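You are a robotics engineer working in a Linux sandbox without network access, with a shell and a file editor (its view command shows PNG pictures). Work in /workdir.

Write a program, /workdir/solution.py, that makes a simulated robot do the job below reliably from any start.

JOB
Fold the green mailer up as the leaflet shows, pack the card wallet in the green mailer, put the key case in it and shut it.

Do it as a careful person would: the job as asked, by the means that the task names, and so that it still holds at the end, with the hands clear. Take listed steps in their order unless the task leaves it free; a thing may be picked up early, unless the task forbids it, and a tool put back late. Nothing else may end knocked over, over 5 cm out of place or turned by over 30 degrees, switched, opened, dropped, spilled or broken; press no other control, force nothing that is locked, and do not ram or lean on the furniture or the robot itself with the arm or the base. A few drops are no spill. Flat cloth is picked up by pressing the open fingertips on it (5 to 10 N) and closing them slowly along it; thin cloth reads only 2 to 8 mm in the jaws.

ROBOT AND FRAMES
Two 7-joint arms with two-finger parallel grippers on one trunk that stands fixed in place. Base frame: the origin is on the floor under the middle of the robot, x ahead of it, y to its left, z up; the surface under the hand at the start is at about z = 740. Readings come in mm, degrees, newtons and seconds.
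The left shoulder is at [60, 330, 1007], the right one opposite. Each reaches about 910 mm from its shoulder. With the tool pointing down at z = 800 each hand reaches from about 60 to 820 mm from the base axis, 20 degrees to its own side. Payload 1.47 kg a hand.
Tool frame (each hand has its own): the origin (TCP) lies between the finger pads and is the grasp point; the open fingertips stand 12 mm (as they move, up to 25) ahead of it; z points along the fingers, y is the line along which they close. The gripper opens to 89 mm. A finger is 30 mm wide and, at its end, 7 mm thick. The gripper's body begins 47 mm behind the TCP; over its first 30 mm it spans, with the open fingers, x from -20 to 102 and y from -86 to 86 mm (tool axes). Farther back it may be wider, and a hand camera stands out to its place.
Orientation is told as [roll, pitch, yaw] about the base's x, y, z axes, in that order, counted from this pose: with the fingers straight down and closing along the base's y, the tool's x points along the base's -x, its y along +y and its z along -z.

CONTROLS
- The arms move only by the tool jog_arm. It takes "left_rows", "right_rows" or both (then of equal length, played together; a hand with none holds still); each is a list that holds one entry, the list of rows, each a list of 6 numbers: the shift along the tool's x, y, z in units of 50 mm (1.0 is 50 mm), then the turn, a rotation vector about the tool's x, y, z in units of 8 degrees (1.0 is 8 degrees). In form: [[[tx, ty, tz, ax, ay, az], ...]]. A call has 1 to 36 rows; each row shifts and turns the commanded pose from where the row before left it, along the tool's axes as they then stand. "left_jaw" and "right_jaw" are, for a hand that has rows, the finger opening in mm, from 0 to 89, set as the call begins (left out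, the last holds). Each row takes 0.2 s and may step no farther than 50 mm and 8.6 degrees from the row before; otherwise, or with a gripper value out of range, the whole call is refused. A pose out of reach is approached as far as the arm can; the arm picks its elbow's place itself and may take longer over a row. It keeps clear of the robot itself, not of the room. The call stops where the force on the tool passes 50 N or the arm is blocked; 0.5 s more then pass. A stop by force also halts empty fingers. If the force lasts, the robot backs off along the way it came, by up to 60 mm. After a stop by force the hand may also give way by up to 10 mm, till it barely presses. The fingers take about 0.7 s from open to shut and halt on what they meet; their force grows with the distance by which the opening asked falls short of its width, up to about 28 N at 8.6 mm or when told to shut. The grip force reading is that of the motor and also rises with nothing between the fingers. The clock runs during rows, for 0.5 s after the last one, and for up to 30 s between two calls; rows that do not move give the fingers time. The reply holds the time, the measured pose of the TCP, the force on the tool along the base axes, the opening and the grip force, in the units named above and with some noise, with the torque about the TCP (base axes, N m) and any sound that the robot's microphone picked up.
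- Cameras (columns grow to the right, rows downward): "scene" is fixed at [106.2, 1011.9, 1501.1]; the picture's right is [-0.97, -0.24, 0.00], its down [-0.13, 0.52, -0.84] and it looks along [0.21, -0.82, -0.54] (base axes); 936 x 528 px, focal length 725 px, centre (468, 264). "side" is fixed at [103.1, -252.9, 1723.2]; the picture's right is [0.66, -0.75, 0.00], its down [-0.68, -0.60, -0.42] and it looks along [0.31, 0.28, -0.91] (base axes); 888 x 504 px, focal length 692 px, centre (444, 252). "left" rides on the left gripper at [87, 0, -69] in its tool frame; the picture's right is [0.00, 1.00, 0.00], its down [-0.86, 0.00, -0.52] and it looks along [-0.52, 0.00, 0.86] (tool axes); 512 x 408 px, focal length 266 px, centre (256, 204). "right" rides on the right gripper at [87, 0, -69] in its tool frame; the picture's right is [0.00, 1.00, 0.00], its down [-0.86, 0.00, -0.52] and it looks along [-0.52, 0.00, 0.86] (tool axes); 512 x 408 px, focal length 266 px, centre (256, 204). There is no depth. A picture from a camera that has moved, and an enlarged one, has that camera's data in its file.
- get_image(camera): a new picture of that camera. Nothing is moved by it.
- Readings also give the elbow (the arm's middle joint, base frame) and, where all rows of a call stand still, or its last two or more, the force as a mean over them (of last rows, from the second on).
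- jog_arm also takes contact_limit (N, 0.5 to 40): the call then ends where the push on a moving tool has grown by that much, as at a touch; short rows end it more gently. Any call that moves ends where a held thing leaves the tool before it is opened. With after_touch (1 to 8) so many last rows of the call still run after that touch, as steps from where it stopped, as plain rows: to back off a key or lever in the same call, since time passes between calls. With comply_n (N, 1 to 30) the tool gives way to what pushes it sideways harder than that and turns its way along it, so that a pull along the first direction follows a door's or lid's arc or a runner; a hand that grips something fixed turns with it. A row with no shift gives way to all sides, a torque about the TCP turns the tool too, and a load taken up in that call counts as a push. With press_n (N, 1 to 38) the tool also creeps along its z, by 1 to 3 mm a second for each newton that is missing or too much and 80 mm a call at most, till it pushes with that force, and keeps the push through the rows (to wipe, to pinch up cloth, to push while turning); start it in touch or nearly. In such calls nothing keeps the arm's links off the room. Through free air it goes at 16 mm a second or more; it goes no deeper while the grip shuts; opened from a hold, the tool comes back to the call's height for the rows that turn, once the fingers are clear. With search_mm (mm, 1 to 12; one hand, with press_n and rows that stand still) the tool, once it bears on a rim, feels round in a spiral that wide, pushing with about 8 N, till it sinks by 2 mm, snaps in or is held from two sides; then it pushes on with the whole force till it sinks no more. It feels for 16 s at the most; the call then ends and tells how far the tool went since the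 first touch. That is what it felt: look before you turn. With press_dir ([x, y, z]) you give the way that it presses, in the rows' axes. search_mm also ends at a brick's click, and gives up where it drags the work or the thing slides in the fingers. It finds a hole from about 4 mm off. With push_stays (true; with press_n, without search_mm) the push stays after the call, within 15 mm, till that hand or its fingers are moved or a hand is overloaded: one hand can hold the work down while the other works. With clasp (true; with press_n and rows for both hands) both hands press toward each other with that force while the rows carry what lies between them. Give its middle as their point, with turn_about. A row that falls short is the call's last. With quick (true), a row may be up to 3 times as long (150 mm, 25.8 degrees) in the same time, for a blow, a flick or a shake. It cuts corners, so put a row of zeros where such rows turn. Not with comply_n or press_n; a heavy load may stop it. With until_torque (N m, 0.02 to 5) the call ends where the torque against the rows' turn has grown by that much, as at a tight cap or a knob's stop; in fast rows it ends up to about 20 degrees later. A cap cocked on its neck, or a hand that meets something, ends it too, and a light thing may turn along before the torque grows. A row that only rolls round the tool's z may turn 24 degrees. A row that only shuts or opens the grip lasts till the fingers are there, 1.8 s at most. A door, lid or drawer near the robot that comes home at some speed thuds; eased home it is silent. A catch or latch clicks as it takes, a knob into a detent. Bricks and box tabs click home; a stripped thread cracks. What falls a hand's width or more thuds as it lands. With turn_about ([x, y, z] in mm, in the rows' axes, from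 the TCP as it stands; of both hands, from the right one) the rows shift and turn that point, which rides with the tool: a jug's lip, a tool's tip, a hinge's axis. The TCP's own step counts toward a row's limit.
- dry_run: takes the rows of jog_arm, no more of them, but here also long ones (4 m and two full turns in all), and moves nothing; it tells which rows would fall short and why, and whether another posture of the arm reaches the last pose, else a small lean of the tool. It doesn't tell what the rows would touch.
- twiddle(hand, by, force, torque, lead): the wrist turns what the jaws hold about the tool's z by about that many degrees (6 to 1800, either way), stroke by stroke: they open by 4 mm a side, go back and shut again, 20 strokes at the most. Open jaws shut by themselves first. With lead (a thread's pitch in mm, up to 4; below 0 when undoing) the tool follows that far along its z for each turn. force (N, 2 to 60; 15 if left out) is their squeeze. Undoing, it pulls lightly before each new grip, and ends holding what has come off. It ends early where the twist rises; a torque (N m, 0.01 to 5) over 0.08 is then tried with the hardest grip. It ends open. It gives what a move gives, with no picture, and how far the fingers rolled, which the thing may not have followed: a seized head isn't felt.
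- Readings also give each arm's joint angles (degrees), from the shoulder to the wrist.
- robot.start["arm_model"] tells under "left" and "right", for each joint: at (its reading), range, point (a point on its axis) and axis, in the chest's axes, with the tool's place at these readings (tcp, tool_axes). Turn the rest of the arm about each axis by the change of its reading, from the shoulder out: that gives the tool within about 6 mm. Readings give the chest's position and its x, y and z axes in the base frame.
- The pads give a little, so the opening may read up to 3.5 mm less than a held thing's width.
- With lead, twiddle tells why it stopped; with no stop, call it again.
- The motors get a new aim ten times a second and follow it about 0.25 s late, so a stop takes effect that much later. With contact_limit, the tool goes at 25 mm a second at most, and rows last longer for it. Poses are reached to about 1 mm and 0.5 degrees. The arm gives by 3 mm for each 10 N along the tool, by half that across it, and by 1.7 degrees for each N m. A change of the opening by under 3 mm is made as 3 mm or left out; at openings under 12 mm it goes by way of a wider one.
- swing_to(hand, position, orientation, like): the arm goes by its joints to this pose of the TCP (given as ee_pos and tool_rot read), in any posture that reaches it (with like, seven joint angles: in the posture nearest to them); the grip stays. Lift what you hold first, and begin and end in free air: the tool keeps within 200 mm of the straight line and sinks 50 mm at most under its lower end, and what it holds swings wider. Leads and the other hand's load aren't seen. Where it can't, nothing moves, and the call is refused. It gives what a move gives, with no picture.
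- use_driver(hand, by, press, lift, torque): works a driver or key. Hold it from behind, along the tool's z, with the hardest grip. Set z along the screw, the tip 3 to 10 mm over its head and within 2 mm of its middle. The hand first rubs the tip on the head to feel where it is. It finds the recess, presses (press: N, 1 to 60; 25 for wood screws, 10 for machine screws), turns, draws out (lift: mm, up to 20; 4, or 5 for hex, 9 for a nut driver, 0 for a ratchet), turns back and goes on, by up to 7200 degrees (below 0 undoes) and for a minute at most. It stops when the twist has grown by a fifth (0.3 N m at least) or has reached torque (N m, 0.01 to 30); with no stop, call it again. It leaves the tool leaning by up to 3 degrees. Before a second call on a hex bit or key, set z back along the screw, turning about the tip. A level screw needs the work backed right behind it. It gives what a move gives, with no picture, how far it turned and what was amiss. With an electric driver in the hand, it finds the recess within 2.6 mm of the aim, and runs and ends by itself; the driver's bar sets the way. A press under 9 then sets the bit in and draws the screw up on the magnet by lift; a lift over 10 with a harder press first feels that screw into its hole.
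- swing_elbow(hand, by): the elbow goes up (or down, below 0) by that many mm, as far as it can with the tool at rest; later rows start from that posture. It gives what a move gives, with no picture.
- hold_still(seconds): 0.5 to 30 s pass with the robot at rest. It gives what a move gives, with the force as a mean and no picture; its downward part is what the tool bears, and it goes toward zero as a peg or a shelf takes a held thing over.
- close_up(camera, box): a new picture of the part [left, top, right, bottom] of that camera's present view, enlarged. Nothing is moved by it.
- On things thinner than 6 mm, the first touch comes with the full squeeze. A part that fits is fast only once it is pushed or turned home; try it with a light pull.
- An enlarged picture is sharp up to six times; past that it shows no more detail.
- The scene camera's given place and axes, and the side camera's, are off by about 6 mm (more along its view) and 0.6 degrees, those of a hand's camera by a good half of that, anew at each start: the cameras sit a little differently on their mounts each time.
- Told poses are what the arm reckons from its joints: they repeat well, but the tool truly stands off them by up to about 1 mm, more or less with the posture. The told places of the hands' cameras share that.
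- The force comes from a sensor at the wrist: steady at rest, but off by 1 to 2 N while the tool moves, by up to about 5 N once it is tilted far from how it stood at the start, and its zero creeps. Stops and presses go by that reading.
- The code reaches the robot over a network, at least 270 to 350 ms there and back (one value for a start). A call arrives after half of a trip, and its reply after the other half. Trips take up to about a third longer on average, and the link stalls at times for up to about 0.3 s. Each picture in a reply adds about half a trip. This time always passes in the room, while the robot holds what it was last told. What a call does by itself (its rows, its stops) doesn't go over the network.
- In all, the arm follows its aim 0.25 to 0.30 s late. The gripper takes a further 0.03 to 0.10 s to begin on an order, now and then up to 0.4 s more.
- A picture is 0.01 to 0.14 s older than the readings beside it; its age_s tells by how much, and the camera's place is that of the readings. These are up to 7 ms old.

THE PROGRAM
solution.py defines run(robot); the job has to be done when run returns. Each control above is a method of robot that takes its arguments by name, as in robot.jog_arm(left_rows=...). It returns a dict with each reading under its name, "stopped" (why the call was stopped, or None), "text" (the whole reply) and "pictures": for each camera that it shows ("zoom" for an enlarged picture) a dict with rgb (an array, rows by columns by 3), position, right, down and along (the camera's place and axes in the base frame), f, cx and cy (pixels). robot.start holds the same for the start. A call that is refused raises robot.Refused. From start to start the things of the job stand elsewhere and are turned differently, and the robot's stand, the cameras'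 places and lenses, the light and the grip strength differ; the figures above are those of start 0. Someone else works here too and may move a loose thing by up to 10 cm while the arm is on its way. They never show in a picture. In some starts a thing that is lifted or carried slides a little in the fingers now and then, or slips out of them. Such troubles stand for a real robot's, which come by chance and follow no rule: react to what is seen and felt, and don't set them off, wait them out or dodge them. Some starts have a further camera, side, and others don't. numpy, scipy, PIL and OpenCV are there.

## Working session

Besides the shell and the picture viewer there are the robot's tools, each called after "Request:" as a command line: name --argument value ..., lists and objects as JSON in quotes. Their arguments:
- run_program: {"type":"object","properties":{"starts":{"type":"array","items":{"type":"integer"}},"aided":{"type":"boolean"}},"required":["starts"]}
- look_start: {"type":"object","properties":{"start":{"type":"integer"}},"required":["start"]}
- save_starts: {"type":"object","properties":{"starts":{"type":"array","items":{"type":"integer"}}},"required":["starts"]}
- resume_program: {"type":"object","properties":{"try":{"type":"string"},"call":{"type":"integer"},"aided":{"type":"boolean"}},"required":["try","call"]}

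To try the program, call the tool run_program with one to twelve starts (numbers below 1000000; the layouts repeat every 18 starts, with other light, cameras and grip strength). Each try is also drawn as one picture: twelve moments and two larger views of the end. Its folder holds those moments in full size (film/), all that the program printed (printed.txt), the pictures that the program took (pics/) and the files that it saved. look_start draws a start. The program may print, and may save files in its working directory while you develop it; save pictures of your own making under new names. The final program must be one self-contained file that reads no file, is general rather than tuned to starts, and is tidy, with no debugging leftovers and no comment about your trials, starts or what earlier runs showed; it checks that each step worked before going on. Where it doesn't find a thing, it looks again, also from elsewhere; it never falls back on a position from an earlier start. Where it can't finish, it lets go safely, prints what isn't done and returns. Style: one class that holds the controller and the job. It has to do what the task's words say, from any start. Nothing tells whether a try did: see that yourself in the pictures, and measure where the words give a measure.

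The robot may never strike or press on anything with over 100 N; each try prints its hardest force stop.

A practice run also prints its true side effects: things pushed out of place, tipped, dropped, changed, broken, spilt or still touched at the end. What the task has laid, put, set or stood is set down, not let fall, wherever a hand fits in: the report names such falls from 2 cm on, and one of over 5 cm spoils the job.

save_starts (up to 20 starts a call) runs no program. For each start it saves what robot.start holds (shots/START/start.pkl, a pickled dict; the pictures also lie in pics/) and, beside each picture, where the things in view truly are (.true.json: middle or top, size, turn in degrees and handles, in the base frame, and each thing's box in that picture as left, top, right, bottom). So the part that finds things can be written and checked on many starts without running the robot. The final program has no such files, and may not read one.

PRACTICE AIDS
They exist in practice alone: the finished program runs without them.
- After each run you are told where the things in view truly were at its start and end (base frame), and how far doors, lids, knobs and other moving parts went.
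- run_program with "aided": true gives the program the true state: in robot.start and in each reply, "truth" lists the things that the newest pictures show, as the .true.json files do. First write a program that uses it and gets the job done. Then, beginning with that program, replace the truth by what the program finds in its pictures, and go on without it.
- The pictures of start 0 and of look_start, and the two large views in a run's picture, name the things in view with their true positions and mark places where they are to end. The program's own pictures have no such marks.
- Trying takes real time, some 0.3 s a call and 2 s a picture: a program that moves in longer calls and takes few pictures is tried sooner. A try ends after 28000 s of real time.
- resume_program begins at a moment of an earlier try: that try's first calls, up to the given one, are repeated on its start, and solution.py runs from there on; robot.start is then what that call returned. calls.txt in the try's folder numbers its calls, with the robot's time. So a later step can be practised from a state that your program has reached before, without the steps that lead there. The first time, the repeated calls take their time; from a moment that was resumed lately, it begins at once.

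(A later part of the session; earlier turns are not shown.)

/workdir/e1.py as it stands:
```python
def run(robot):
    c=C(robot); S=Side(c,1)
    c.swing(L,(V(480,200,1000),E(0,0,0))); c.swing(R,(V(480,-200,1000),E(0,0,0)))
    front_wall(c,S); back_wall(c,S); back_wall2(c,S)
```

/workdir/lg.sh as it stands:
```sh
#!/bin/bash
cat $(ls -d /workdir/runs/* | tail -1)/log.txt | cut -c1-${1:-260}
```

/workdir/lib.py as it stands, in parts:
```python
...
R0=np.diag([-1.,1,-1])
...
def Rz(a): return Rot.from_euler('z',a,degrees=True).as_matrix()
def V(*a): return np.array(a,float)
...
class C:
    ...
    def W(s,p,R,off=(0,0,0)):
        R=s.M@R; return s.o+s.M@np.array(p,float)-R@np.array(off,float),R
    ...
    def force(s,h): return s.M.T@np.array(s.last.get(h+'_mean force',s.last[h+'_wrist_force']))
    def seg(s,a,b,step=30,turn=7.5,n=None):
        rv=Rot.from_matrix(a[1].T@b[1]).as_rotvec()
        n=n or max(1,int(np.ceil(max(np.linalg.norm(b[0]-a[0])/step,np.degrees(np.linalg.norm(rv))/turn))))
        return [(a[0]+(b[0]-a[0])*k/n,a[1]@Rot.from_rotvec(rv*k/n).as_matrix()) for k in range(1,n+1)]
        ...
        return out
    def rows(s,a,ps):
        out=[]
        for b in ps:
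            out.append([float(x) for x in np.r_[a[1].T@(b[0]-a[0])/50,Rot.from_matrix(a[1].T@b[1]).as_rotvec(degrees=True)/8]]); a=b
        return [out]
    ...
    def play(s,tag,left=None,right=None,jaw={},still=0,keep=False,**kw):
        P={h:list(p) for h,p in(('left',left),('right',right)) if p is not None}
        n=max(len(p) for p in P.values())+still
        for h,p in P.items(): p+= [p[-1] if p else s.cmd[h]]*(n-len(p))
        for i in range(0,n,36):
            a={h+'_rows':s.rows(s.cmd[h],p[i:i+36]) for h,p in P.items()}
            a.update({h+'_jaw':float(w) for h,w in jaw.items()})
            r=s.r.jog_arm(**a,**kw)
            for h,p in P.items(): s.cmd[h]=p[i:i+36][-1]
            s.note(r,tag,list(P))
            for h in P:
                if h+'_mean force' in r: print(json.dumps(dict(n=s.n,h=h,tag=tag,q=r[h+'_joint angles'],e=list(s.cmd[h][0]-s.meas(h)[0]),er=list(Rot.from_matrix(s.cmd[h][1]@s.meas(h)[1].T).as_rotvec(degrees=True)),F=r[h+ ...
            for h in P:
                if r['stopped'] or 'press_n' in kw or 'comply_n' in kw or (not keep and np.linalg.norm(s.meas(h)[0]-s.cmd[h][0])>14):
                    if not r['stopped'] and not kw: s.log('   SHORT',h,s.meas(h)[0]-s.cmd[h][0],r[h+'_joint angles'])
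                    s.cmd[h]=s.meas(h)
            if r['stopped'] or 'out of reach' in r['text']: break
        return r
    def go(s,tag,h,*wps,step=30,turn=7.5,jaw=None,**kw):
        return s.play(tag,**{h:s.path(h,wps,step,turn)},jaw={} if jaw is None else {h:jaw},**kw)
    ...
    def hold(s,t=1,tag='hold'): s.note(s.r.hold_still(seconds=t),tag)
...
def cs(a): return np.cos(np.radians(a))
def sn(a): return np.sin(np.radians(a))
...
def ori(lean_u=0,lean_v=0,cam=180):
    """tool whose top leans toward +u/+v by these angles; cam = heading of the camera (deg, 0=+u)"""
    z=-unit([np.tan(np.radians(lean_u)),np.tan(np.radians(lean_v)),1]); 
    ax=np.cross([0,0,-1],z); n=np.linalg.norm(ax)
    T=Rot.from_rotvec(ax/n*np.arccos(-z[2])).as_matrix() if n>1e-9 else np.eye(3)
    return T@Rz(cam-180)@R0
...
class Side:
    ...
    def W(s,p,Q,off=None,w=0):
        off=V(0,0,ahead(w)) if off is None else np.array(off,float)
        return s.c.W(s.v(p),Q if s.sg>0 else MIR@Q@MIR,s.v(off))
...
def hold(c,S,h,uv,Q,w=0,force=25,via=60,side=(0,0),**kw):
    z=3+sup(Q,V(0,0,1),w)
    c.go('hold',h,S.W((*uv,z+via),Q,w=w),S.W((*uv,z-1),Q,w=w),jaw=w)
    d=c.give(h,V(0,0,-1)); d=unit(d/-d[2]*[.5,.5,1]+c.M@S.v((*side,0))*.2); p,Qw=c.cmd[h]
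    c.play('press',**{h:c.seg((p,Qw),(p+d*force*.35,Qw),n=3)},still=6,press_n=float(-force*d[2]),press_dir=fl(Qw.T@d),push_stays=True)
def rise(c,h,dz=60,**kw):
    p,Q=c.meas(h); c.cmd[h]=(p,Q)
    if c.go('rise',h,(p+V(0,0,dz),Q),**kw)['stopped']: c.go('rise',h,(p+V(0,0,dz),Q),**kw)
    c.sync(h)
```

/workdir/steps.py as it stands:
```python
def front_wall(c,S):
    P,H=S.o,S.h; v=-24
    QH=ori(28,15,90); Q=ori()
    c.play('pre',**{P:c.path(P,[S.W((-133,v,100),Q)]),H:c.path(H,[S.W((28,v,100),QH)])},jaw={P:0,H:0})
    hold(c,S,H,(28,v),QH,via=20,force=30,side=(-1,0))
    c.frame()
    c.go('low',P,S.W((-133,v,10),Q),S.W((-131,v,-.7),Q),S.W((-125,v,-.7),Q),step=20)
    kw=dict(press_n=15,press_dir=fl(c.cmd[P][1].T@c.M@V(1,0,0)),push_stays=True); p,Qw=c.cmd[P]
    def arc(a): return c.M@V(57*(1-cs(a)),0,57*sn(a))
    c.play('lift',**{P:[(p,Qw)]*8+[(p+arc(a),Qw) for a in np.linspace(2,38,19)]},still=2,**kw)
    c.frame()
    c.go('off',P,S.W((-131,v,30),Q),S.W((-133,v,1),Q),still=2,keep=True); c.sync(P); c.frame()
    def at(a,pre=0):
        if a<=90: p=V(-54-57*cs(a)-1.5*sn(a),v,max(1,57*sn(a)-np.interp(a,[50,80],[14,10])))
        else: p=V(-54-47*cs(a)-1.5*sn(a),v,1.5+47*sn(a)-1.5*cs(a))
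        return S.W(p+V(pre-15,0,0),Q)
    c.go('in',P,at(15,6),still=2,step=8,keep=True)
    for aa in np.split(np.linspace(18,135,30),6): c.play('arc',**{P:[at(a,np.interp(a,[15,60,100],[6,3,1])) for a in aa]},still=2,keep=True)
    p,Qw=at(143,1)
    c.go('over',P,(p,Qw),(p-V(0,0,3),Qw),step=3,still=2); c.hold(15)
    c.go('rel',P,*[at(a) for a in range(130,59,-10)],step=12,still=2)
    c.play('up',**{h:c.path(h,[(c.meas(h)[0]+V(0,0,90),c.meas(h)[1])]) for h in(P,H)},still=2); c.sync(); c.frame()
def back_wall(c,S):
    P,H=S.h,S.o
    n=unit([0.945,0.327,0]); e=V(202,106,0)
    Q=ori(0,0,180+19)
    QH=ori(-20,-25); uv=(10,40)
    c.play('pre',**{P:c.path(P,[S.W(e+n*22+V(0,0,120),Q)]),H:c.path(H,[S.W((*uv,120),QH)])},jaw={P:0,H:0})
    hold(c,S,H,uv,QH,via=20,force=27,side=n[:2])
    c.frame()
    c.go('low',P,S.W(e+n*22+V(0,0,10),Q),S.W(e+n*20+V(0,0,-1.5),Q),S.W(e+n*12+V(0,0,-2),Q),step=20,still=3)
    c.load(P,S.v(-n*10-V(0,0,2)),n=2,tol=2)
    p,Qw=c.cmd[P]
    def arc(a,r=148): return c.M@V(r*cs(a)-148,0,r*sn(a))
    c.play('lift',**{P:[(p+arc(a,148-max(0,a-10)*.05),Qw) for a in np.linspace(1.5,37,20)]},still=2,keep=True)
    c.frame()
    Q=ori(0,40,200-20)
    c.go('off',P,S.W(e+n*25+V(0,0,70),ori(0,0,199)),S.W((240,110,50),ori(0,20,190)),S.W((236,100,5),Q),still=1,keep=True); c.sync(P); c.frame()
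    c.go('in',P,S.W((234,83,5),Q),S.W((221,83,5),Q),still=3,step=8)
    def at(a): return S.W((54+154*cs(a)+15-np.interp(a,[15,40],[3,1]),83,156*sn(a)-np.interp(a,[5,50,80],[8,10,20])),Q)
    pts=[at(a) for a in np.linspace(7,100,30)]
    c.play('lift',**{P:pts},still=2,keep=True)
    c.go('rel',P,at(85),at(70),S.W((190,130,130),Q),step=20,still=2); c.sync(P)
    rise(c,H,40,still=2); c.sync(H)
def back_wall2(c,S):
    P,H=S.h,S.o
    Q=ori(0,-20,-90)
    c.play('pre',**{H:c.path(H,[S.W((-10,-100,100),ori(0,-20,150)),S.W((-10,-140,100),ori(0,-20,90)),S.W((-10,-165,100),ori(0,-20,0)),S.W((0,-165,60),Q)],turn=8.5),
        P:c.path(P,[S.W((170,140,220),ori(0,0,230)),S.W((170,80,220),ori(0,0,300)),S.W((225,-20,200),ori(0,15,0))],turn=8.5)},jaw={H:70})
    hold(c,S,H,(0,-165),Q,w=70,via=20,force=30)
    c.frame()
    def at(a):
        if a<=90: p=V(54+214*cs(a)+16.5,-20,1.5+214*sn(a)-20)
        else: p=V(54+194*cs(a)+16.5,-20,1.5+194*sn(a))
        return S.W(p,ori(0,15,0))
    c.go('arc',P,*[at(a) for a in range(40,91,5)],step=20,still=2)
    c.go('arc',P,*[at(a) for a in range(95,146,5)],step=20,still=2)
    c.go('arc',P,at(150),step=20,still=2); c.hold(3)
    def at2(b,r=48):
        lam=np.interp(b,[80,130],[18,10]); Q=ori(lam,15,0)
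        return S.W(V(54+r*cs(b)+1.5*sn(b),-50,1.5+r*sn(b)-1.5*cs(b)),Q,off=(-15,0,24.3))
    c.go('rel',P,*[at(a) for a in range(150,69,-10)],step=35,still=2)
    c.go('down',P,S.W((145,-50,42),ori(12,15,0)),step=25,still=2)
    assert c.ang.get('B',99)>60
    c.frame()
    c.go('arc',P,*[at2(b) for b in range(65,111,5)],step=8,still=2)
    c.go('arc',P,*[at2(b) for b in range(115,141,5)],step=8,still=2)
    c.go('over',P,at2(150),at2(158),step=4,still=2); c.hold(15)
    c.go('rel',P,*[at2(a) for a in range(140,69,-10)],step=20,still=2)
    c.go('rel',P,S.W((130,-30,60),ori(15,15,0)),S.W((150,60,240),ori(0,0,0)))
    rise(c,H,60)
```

```bash
cd /workdir
python3 - <<'E'
s=open('lib.py').read()
a=s.index("    def seg(s"); b=s.index("    def rows(")
s=s[:a]+'''    def split(s,h,pose):
        p,Q=pose; ax=np.cross([0,0,-1],Q[:,2]); tilt=ax/max(np.linalg.norm(ax),1e-9)*np.arccos(np.clip(-Q[2,2],-1,1))
        Y=Rot.from_rotvec(-tilt).as_matrix()@Q@R0; sg=1 if h==L else -1; w=p-Q[:,2]*170-s.arm[h].pt[0]
        lo=sg*np.degrees(np.arctan2(w[1],w[0]))-35
        return np.r_[p,tilt,sg*((sg*np.degrees(np.arctan2(Y[1,0],Y[0,0]))-lo)%360+lo)]
    def seg(s,a,b,step=30,turn=7.5,n=None,h=None):
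        if h and np.degrees(Rot.from_matrix(a[1].T@b[1]).magnitude())>30:
            A,B=s.split(h,a),s.split(h,b); d=B-A
            n=int(np.ceil(max(np.linalg.norm(d[:3])/step,np.hypot(np.degrees(np.linalg.norm(d[3:6])),d[6])*1.05/turn)))
            return [(x[:3],Rot.from_rotvec(x[3:6]).as_matrix()@Rz(x[6])@R0) for x in np.linspace(A,B,n+1)[1:]]
        rv=Rot.from_matrix(a[1].T@b[1]).as_rotvec()
        n=n or max(1,int(np.ceil(max(np.linalg.norm(b[0]-a[0])/step,np.degrees(np.linalg.norm(rv))/turn))))
        return [(a[0]+(b[0]-a[0])*k/n,a[1]@Rot.from_rotvec(rv*k/n).as_matrix()) for k in range(1,n+1)]
    def path(s,h,wps,step=30,turn=7.5):
        out=[];a=s.cmd[h]
        for b in wps: out+=s.seg(a,b,step,turn,h=h); a=b
        return out
'''+s[b:]
s=s.replace("if r['stopped'] or 'out of reach' in r['text']: break","assert 'out of reach' not in r['text']\n            if r['stopped']: break")
s=s.replace("if c.go('rise',h,(p+V(0,0,dz),Q),**kw)['stopped']","if c.go('rise',h,(p+V(0,0,dz),Q),keep=True,**kw)['stopped']")
open('lib.py','w').write(s)
s=open('steps.py').read()
s=s.replace("QH=ori(28,15,90)","QH=ori(28,15,0)")
s=s.replace("    c.play('lift',**{P:[(p+arc(a,148-max(0,a-10)*.05),Qw) for a in np.linspace(1.5,37,20)]},still=2,keep=True)","    c.play('lift',**{P:[(p+c.M@V(90*cs(a)-90,0,97*sn(a)),Qw) for a in np.linspace(2,44,20)]},still=2,keep=True)")
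s=s.replace("    def arc(a,r=148): return c.M@V(r*cs(a)-148,0,r*sn(a))\n","")
a=s.index("    c.go('in',P,S.W((234,83"); b=s.index("    c.go('rel',P,at(85)")
s=s[:a]+'''    def at(b):
        l=b+np.interp(b,[0,10,25,45,85],[15,27,33,35,31])
        return S.W((54+58*cs(b)+96*cs(l)+15,83,58*sn(b)+96*sn(l)-20),Q)
    c.go('in',P,S.W((232,83,5),Q),at(0),still=3,step=8)
    pts=[at(b) for b in np.r_[np.linspace(1.5,15,10),np.linspace(18.5,85,20)]]
    for k in range(0,30,10): c.play('lift',**{P:pts[k:k+10]},still=2,keep=True)
'''+s[b:]
s=s.replace("c.go('rel',P,at(85),at(70),","c.go('rel',P,at(70),at(55),")
a=s.index("    c.play('pre',**{H:c.path(H,[S.W((-10,-100,100)"); b=s.index("    hold(c,S,H,(0,-165)")
s=s[:a]+'''    c.play('pre',**{H:c.path(H,[S.W((-10,-100,130),ori(-10,-20)),S.W((0,-165,130),Q)],turn=8.5),
        P:c.path(P,[S.W((170,140,220),ori(0,0,230)),S.W((170,80,220),ori(0,0,300)),S.W((225,-20,200),ori(0,15,0))],turn=8.5)},jaw={H:70})
'''+s[b:]
s=s.replace("rise(c,H,40,still=2)","rise(c,H,90,still=2)")
s=s.replace("    c.play('pre',**{P:c.path(P,[S.W(e+n*22+V(0,0,120),Q)]),H:c.path(H,[S.W((*uv,120),QH)])}","    c.play('pre',**{P:c.path(P,[S.W((180,106,140),ori(0,15,0)),S.W(e+n*22+V(0,0,140),Q)]),H:[c.cmd[H]]*8+c.path(H,[S.W((*uv,120),QH)])}")
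open('steps.py','w').write(s)
E
cat lib.py steps.py e1.py > solution.py
```

```text
(no output)
```

Request:
run_program --starts '[13]' --aided true

```text
start 13: the program ran to its end; ended at 174 s after 51 calls; force stops 0; side effects: none; picture: runs/024_start13/film.png
truly, at the start (base frame, mm): green mailer middle [447.0, 29.0, 741.0], turned -90.0 degrees; card wallet middle [654.0, 285.0, 748.0], turned 105.0 degrees; green mailer inside top [451.0, 29.0, 743.0], turned -90.0 degrees; key case middle [582.0, -198.0, 748.0], turned -7.0 degrees; thread reel middle [610.0, 415.0, 764.0], turned -90.0 degrees; green mailer right inner wall middle [449.0, -155.0, 741.0], turned to 0.0 degrees (shut 90.0, open 0.0); leather jaw cover middle [515.0, 425.0, 751.0], turned -102.0 degrees; green mailer right back ear middle [530.0, -81.0, 741.0], turned to 0.0 degrees (shut 90.0, open 0.0); green mailer right wall top middle [449.0, -123.0, 741.0], turned to 0.0 degrees (shut 90.0, open 0.0); green mailer right lid wing middle [613.0, -70.0, 741.0], turned to 0.0 degrees (shut 90.0, open 0.0); thread reel middle [610.0, 490.0, 764.0], turned -90.0 degrees; green mailer right outer wall middle [448.0, -91.0, 741.0], turned to -0.0 degrees (shut 90.0, open 0.0); leather jaw cover middle [515.0, 490.0, 751.0], turned -82.0 degrees; pin knob middle [430.0, 428.0, 749.0], turned 90.0 degrees; green mailer left inner wall middle [446.0, 213.0, 741.0], turned to 0.0 degrees (shut 90.0, open 0.0); pin knob middle [430.0, 490.0, 749.0], turned 90.0 degrees
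truly, at the end (base frame, mm): green mailer middle [448.0, 31.0, 742.0], turned -87.0 degrees; card wallet middle [654.0, 285.0, 748.0], turned 105.0 degrees; green mailer inside top [452.0, 31.0, 743.0], turned -87.0 degrees; key case middle [582.0, -198.0, 748.0], turned -7.0 degrees; green mailer right lid wing middle [485.0, -68.0, 848.0], turned to 0.0 degrees (shut 90.0, open 0.0); green mailer right inner wall middle [457.0, -153.0, 742.0], turned to 0.4 degrees (shut 90.0, open 0.0); green mailer right wall top middle [456.0, -121.0, 742.0], turned to -0.4 degrees (shut 90.0, open 0.0); green mailer right outer wall middle [454.0, -89.0, 742.0], turned to 0.0 degrees (shut 90.0, open 0.0); green mailer right back ear middle [512.0, -76.0, 769.0], turned to -13.6 degrees (shut 90.0, open 0.0); green mailer right front ear middle [372.0, -83.0, 745.0], turned to 0.0 degrees (shut 90.0, open 0.0); green mailer lid middle [481.0, 33.0, 848.0], turned to 21.5 degrees (shut 90.0, open 0.0); green mailer tuck flap middle [450.0, 31.0, 919.0], turned to 1.2 degrees (shut 90.0, open 0.0); green mailer back wall middle [502.0, 34.0, 771.0], turned to 91.3 degrees (shut 90.0, open 0.0); green mailer front wall middle [366.0, 27.0, 745.0], turned to 6.8 degrees (shut 90.0, open 0.0); green mailer left lid wing middle [475.0, 133.0, 848.0], turned to 1.4 degrees (shut 90.0, open 0.0); green mailer left back ear middle [502.0, 144.0, 769.0], turned to -13.6 degrees (shut 90.0, open 0.0)
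truly, parts that move: green mailer right inner wall turns from 90 (shut) to 0 (open) degrees: 0 at the start, 0 to 0.4 on the way, 0.4 at the end; green mailer right back ear turns from 90 (shut) to 0 (open) degrees: 0 at the start, -29 to 0.1 on the way, -13.6 at the end; green mailer right wall top turns from 90 (shut) to 0 (open) degrees: 0 at the start, -0.4 to 0 on the way, -0.4 at the end; green mailer right lid wing turns from 90 (shut) to 0 (open) degrees: 0 at the start, 0 to 0 on the way, 0 at the end; green mailer right outer wall turns from 90 (shut) to 0 (open) degrees: -0 at the start, -0 to -0 on the way, 0 at the end; green mailer left inner wall turns from 90 (shut) to 0 (open) degrees: 0 at the start, 0 to 0 on the way, -0 at the end; green mailer left wall top turns from 90 (shut) to 0 (open) degrees: 0 at the start, 0 to 0 on the way, -0 at the end; green mailer left outer wall turns from 90 (shut) to 0 (open) degrees: -0 at the start, -0 to -0 on the way, 0 at the end
```

```bash
cd /workdir; ./lg.sh 200
```

```text
1 swing t=3 | l [ 33.4 171.1 259.6] F[0.2 0.  0.1] w89 || 
2 swing t=5 | r [  33.2 -229.3  260.3] F[0. 0. 0.] w89 || 
3 pre t=12 | l [ 39.1 -18.9 121.4] F[-0.2 -0.1 -1.2] w0 | r [-132.9  -23.1  123.9] F[ 0.1 -0.3 -0.1] w0 || 
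4 hold t=13 | l [ 38.6 -19.   32.5] F[-0.1  0.  -0.5] w0 || 
5 press t=16 | l [ 37.6 -18.2  30.1] F[-2.1  2.8 32.6] w0 || 
6 low t=18 | r [-126.9  -23.    24.2] F[-4.7 -0.7  4.4] w0 || 
7 lift t=25 | r [-112.1  -24.2   56.9] F[-14.3  -1.4   4.1] w0 || F33 box[ 4.   0.  -0.5]1
8 off t=26 | r [-124.8  -23.2   27.2] F[ 0.8 -0.5  1.4] w0 || 
9 in t=28 | r [-119.5  -22.8   27.3] F[-3.4 -1.3  6.9] w0 || 
10 arc t=30 | r [-112.5  -24.1   42. ] F[ 0.1 -0.1  0.1] w0 || F7
11 arc t=32 | r [-100.1  -23.8   56.5] F[0.  0.1 0. ] w0 || F7
12 arc t=34 | r [-83.3 -24.1  67.8] F[ 0.  -0.3 -0.1] w0 || F7
13 arc t=37 | r [-64.9 -24.4  72.1] F[ 0.1 -0.1 -0.2] w0 || F7
14 arc t=39 | r [-49.2 -23.8  69.1] F[0.1 0.  0.1] w0 || F7
15 arc t=41 | r [-35.2 -24.5  59.6] F[ 0.1 -0.1 -0. ] w0 || F7
16 over t=43 | r [-30.8 -23.8  52. ] F[0. 0. 0.] w0 || F7
17 hold t=59 | l [ 35.5 -18.4  30.2] F[ 3.   1.4 29.1] w0 | r [-30.9 -23.8  52. ] F[-0.  -0.1  0.1] w0 || F7
18 rel t=62 | r [-98.6 -24.4  60.9] F[ 0.2 -0.1 -0.1] w0 || F7
19 up t=64 | l [ 29.5 -16.7 101.5] F[-0.2 -0.2 -0.5] w0 | r [-98.2 -24.3 150.5] F[ 0.  -0.  -0.1] w0 || F7 box[-5.   2.1  0.5]0
   SHORT left [ -5.9   1.7 -18.7] [28.4, 32.6, -2.0, 94.2, 26.6, 74.1, 14.2]
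20 pre t=71 | l [222.8 113.  164.2] F[-0.1  0.  -0.3] w0 | r [  2.2  29.8 140.7] F[-0.4  0.3  0.5] w0 || F7
21 hold t=73 | r [ 2.7 30.3 30.2] F[-0.4  0.2  2.4] w0 || F7
22 press t=76 | r [ 2.5 30.1 28.4] F[-7.1 -6.2 29.6] w0 || F7
23 low t=79 | l [215.7 111.4  24.6] F[3.5 0.5 2.9] w0 || F7
24 load t=81 | l [215.6 111.3  24.6] F[5.7 3.7 3.5] w0 || F7
25 load t=82 | l [215.5 111.3  24.7] F[8.8 3.4 2.1] w0 || F7
26 lift t=88 | l [189.3 110.9  91.3] F[7.  3.7 3.2] w0 || lw15 B2 F7 L39
27 off t=90 | l [235.8 116.1  24. ] F[-0.1  1.1 -1.1] w0 || F7 L12
28 in t=93 | l [220.   98.4  23. ] F[ 1.5  1.6 -0.4] w0 || F7 L13
29 lift t=96 | l [194.6  98.2  79.9] F[ 2.4  2.2 -1. ] w0 || lw3 B11 F7 L34
30 lift t=100 | l [116.6  97.5 137.7] F[ 1.7  1.7 -0.7] w0 || lw2 B44 F7 L44
31 lift t=103 | l [ 38.1  98.9 146.6] F[9.5 1.1 5.5] w0 || lw10 B87 L30 F7 box[ 2.  -0.  -0.5]1
32 rel t=106 | l [189.6 144.6 147.6] F[-0.3  1.3 -1. ] w0 || B39 F7 lw2 L21 box[ 2.  -0.  -0.5]1
33 rise t=108 | r [  2.2  27.5 101.8] F[-0.5  0.1  0.8] w0 || lw2 B39 L21 F7 box[ 1.  -0.  -0.5]2
34 pre t=116 | l [226.  -14.3 223.4] F[-0.5  0.3 -0.3] w0 | r [  -2.  -166.9  153.3] F[-0.1 -0.2  0.4] w70 || L21 lw2 B39 F7 box[ 1.  -0.  -0.5]2
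35 pre t=117 | l [226.1 -14.3 223.3] F[-0.6  0.2 -0.4] w0 | r [  -0.3 -172.9  153. ] F[ 0.2 -0.1  0.1] w70 || L21 lw2 B39 F7 box[ 1.  -0.  -0.5]2
36 hold t=119 | r [  -1.2 -170.6   25.5] F[0.  0.5 2.2] w70 || L21 F7 B39 lw2 box[ 2.  -0.   0.5]2
37 press t=122 | r [  -2.2 -169.9   23.4] F[-3.8  3.7 32.7] w74 || L21 F7 B39 lw2 box[ 2.  -0.   0.5]2
38 arc t=126 | l [ 71.5 -13.1 218.7] F[-0.   0.3 -0.2] w0 || L29 lw1 B69 F7
39 arc t=129 | l [-87.5 -13.9 136.1] F[-0.1 -0.2  0.4] w0 || T1 L38 F7 lw1 B118
40 arc t=131 | l [-97.  -14.2 122.1] F[-0.   0.2  0.3] w0 || T1 L37 F7 lw1 B124
41 hold t=134 | l [-96.8 -14.2 122.3] F[-0.5  0.   0.8] w0 | r [ -10.1 -169.7   23.4] F[-3.7  3.8 31.3] w74 || T1 L37 F7 lw1 B124
42 rel t=138 | l [144.3 -13.4 206.1] F[-0.2  0.1 -0.3] w0 || T1 L22 lw1 B70 F7
43 down t=140 | l [151.  -43.9  64.3] F[-0.5  0.  -0.5] w0 || L22 B70 T1 lw1 F7
44 arc t=145 | l [ 60.3 -44.8  67. ] F[ 1.1 -0.4 -0.1] w0 || B108 L22 T1 lw1 F7
45 arc t=147 | l [ 39.5 -44.2  56. ] F[ 3.3 -0.2  2.7] w0 || B136 rbe-2 L22 F7 lbe-2 T1 lw1
46 over t=150 | l [ 36.  -44.   51.2] F[ 3.3  4.1 16.7] w0 || B143 rbe-11 L22 F7 lbe-11 T1 lw1
47 hold t=165 | l [ 33.5 -44.4  47.4] F[ 2.8  2.4 11.3] w0 | r [ -10.1 -169.8   23.3] F[-3.5  3.6 31.1] w74 || B148 rbe-29 L22 F7 lbe-29 T1 lw1
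48 rel t=168 | l [ 94.7 -44.2  63.7] F[-0.1 -0.2 -0.6] w0 || B91 rbe-14 L22 T1 lbe-14 lw1 F7
49 rel t=172 | l [151.7  59.3 263.5] F[ 0.1 -0.4  0.1] w0 || rbe-14 B91 T1 F7 L22 lw1 lbe-14
50 rise t=173 | r [ -15.7 -172.5   61.3] F[-0.4 -0.4  0.5] w69 STOP stopped in row 2 (right hand): the held thing left the tool; the commanded  || rbe-14 T1 L22 B91 F7 lw1 lbe-14
51 rise t=174 | r [ -10.8 -169.7   83.5] F[-0.2 -0.3  0.4] w69 || rbe-14 L22 T1 B91 F7 lw1 lbe-14
```

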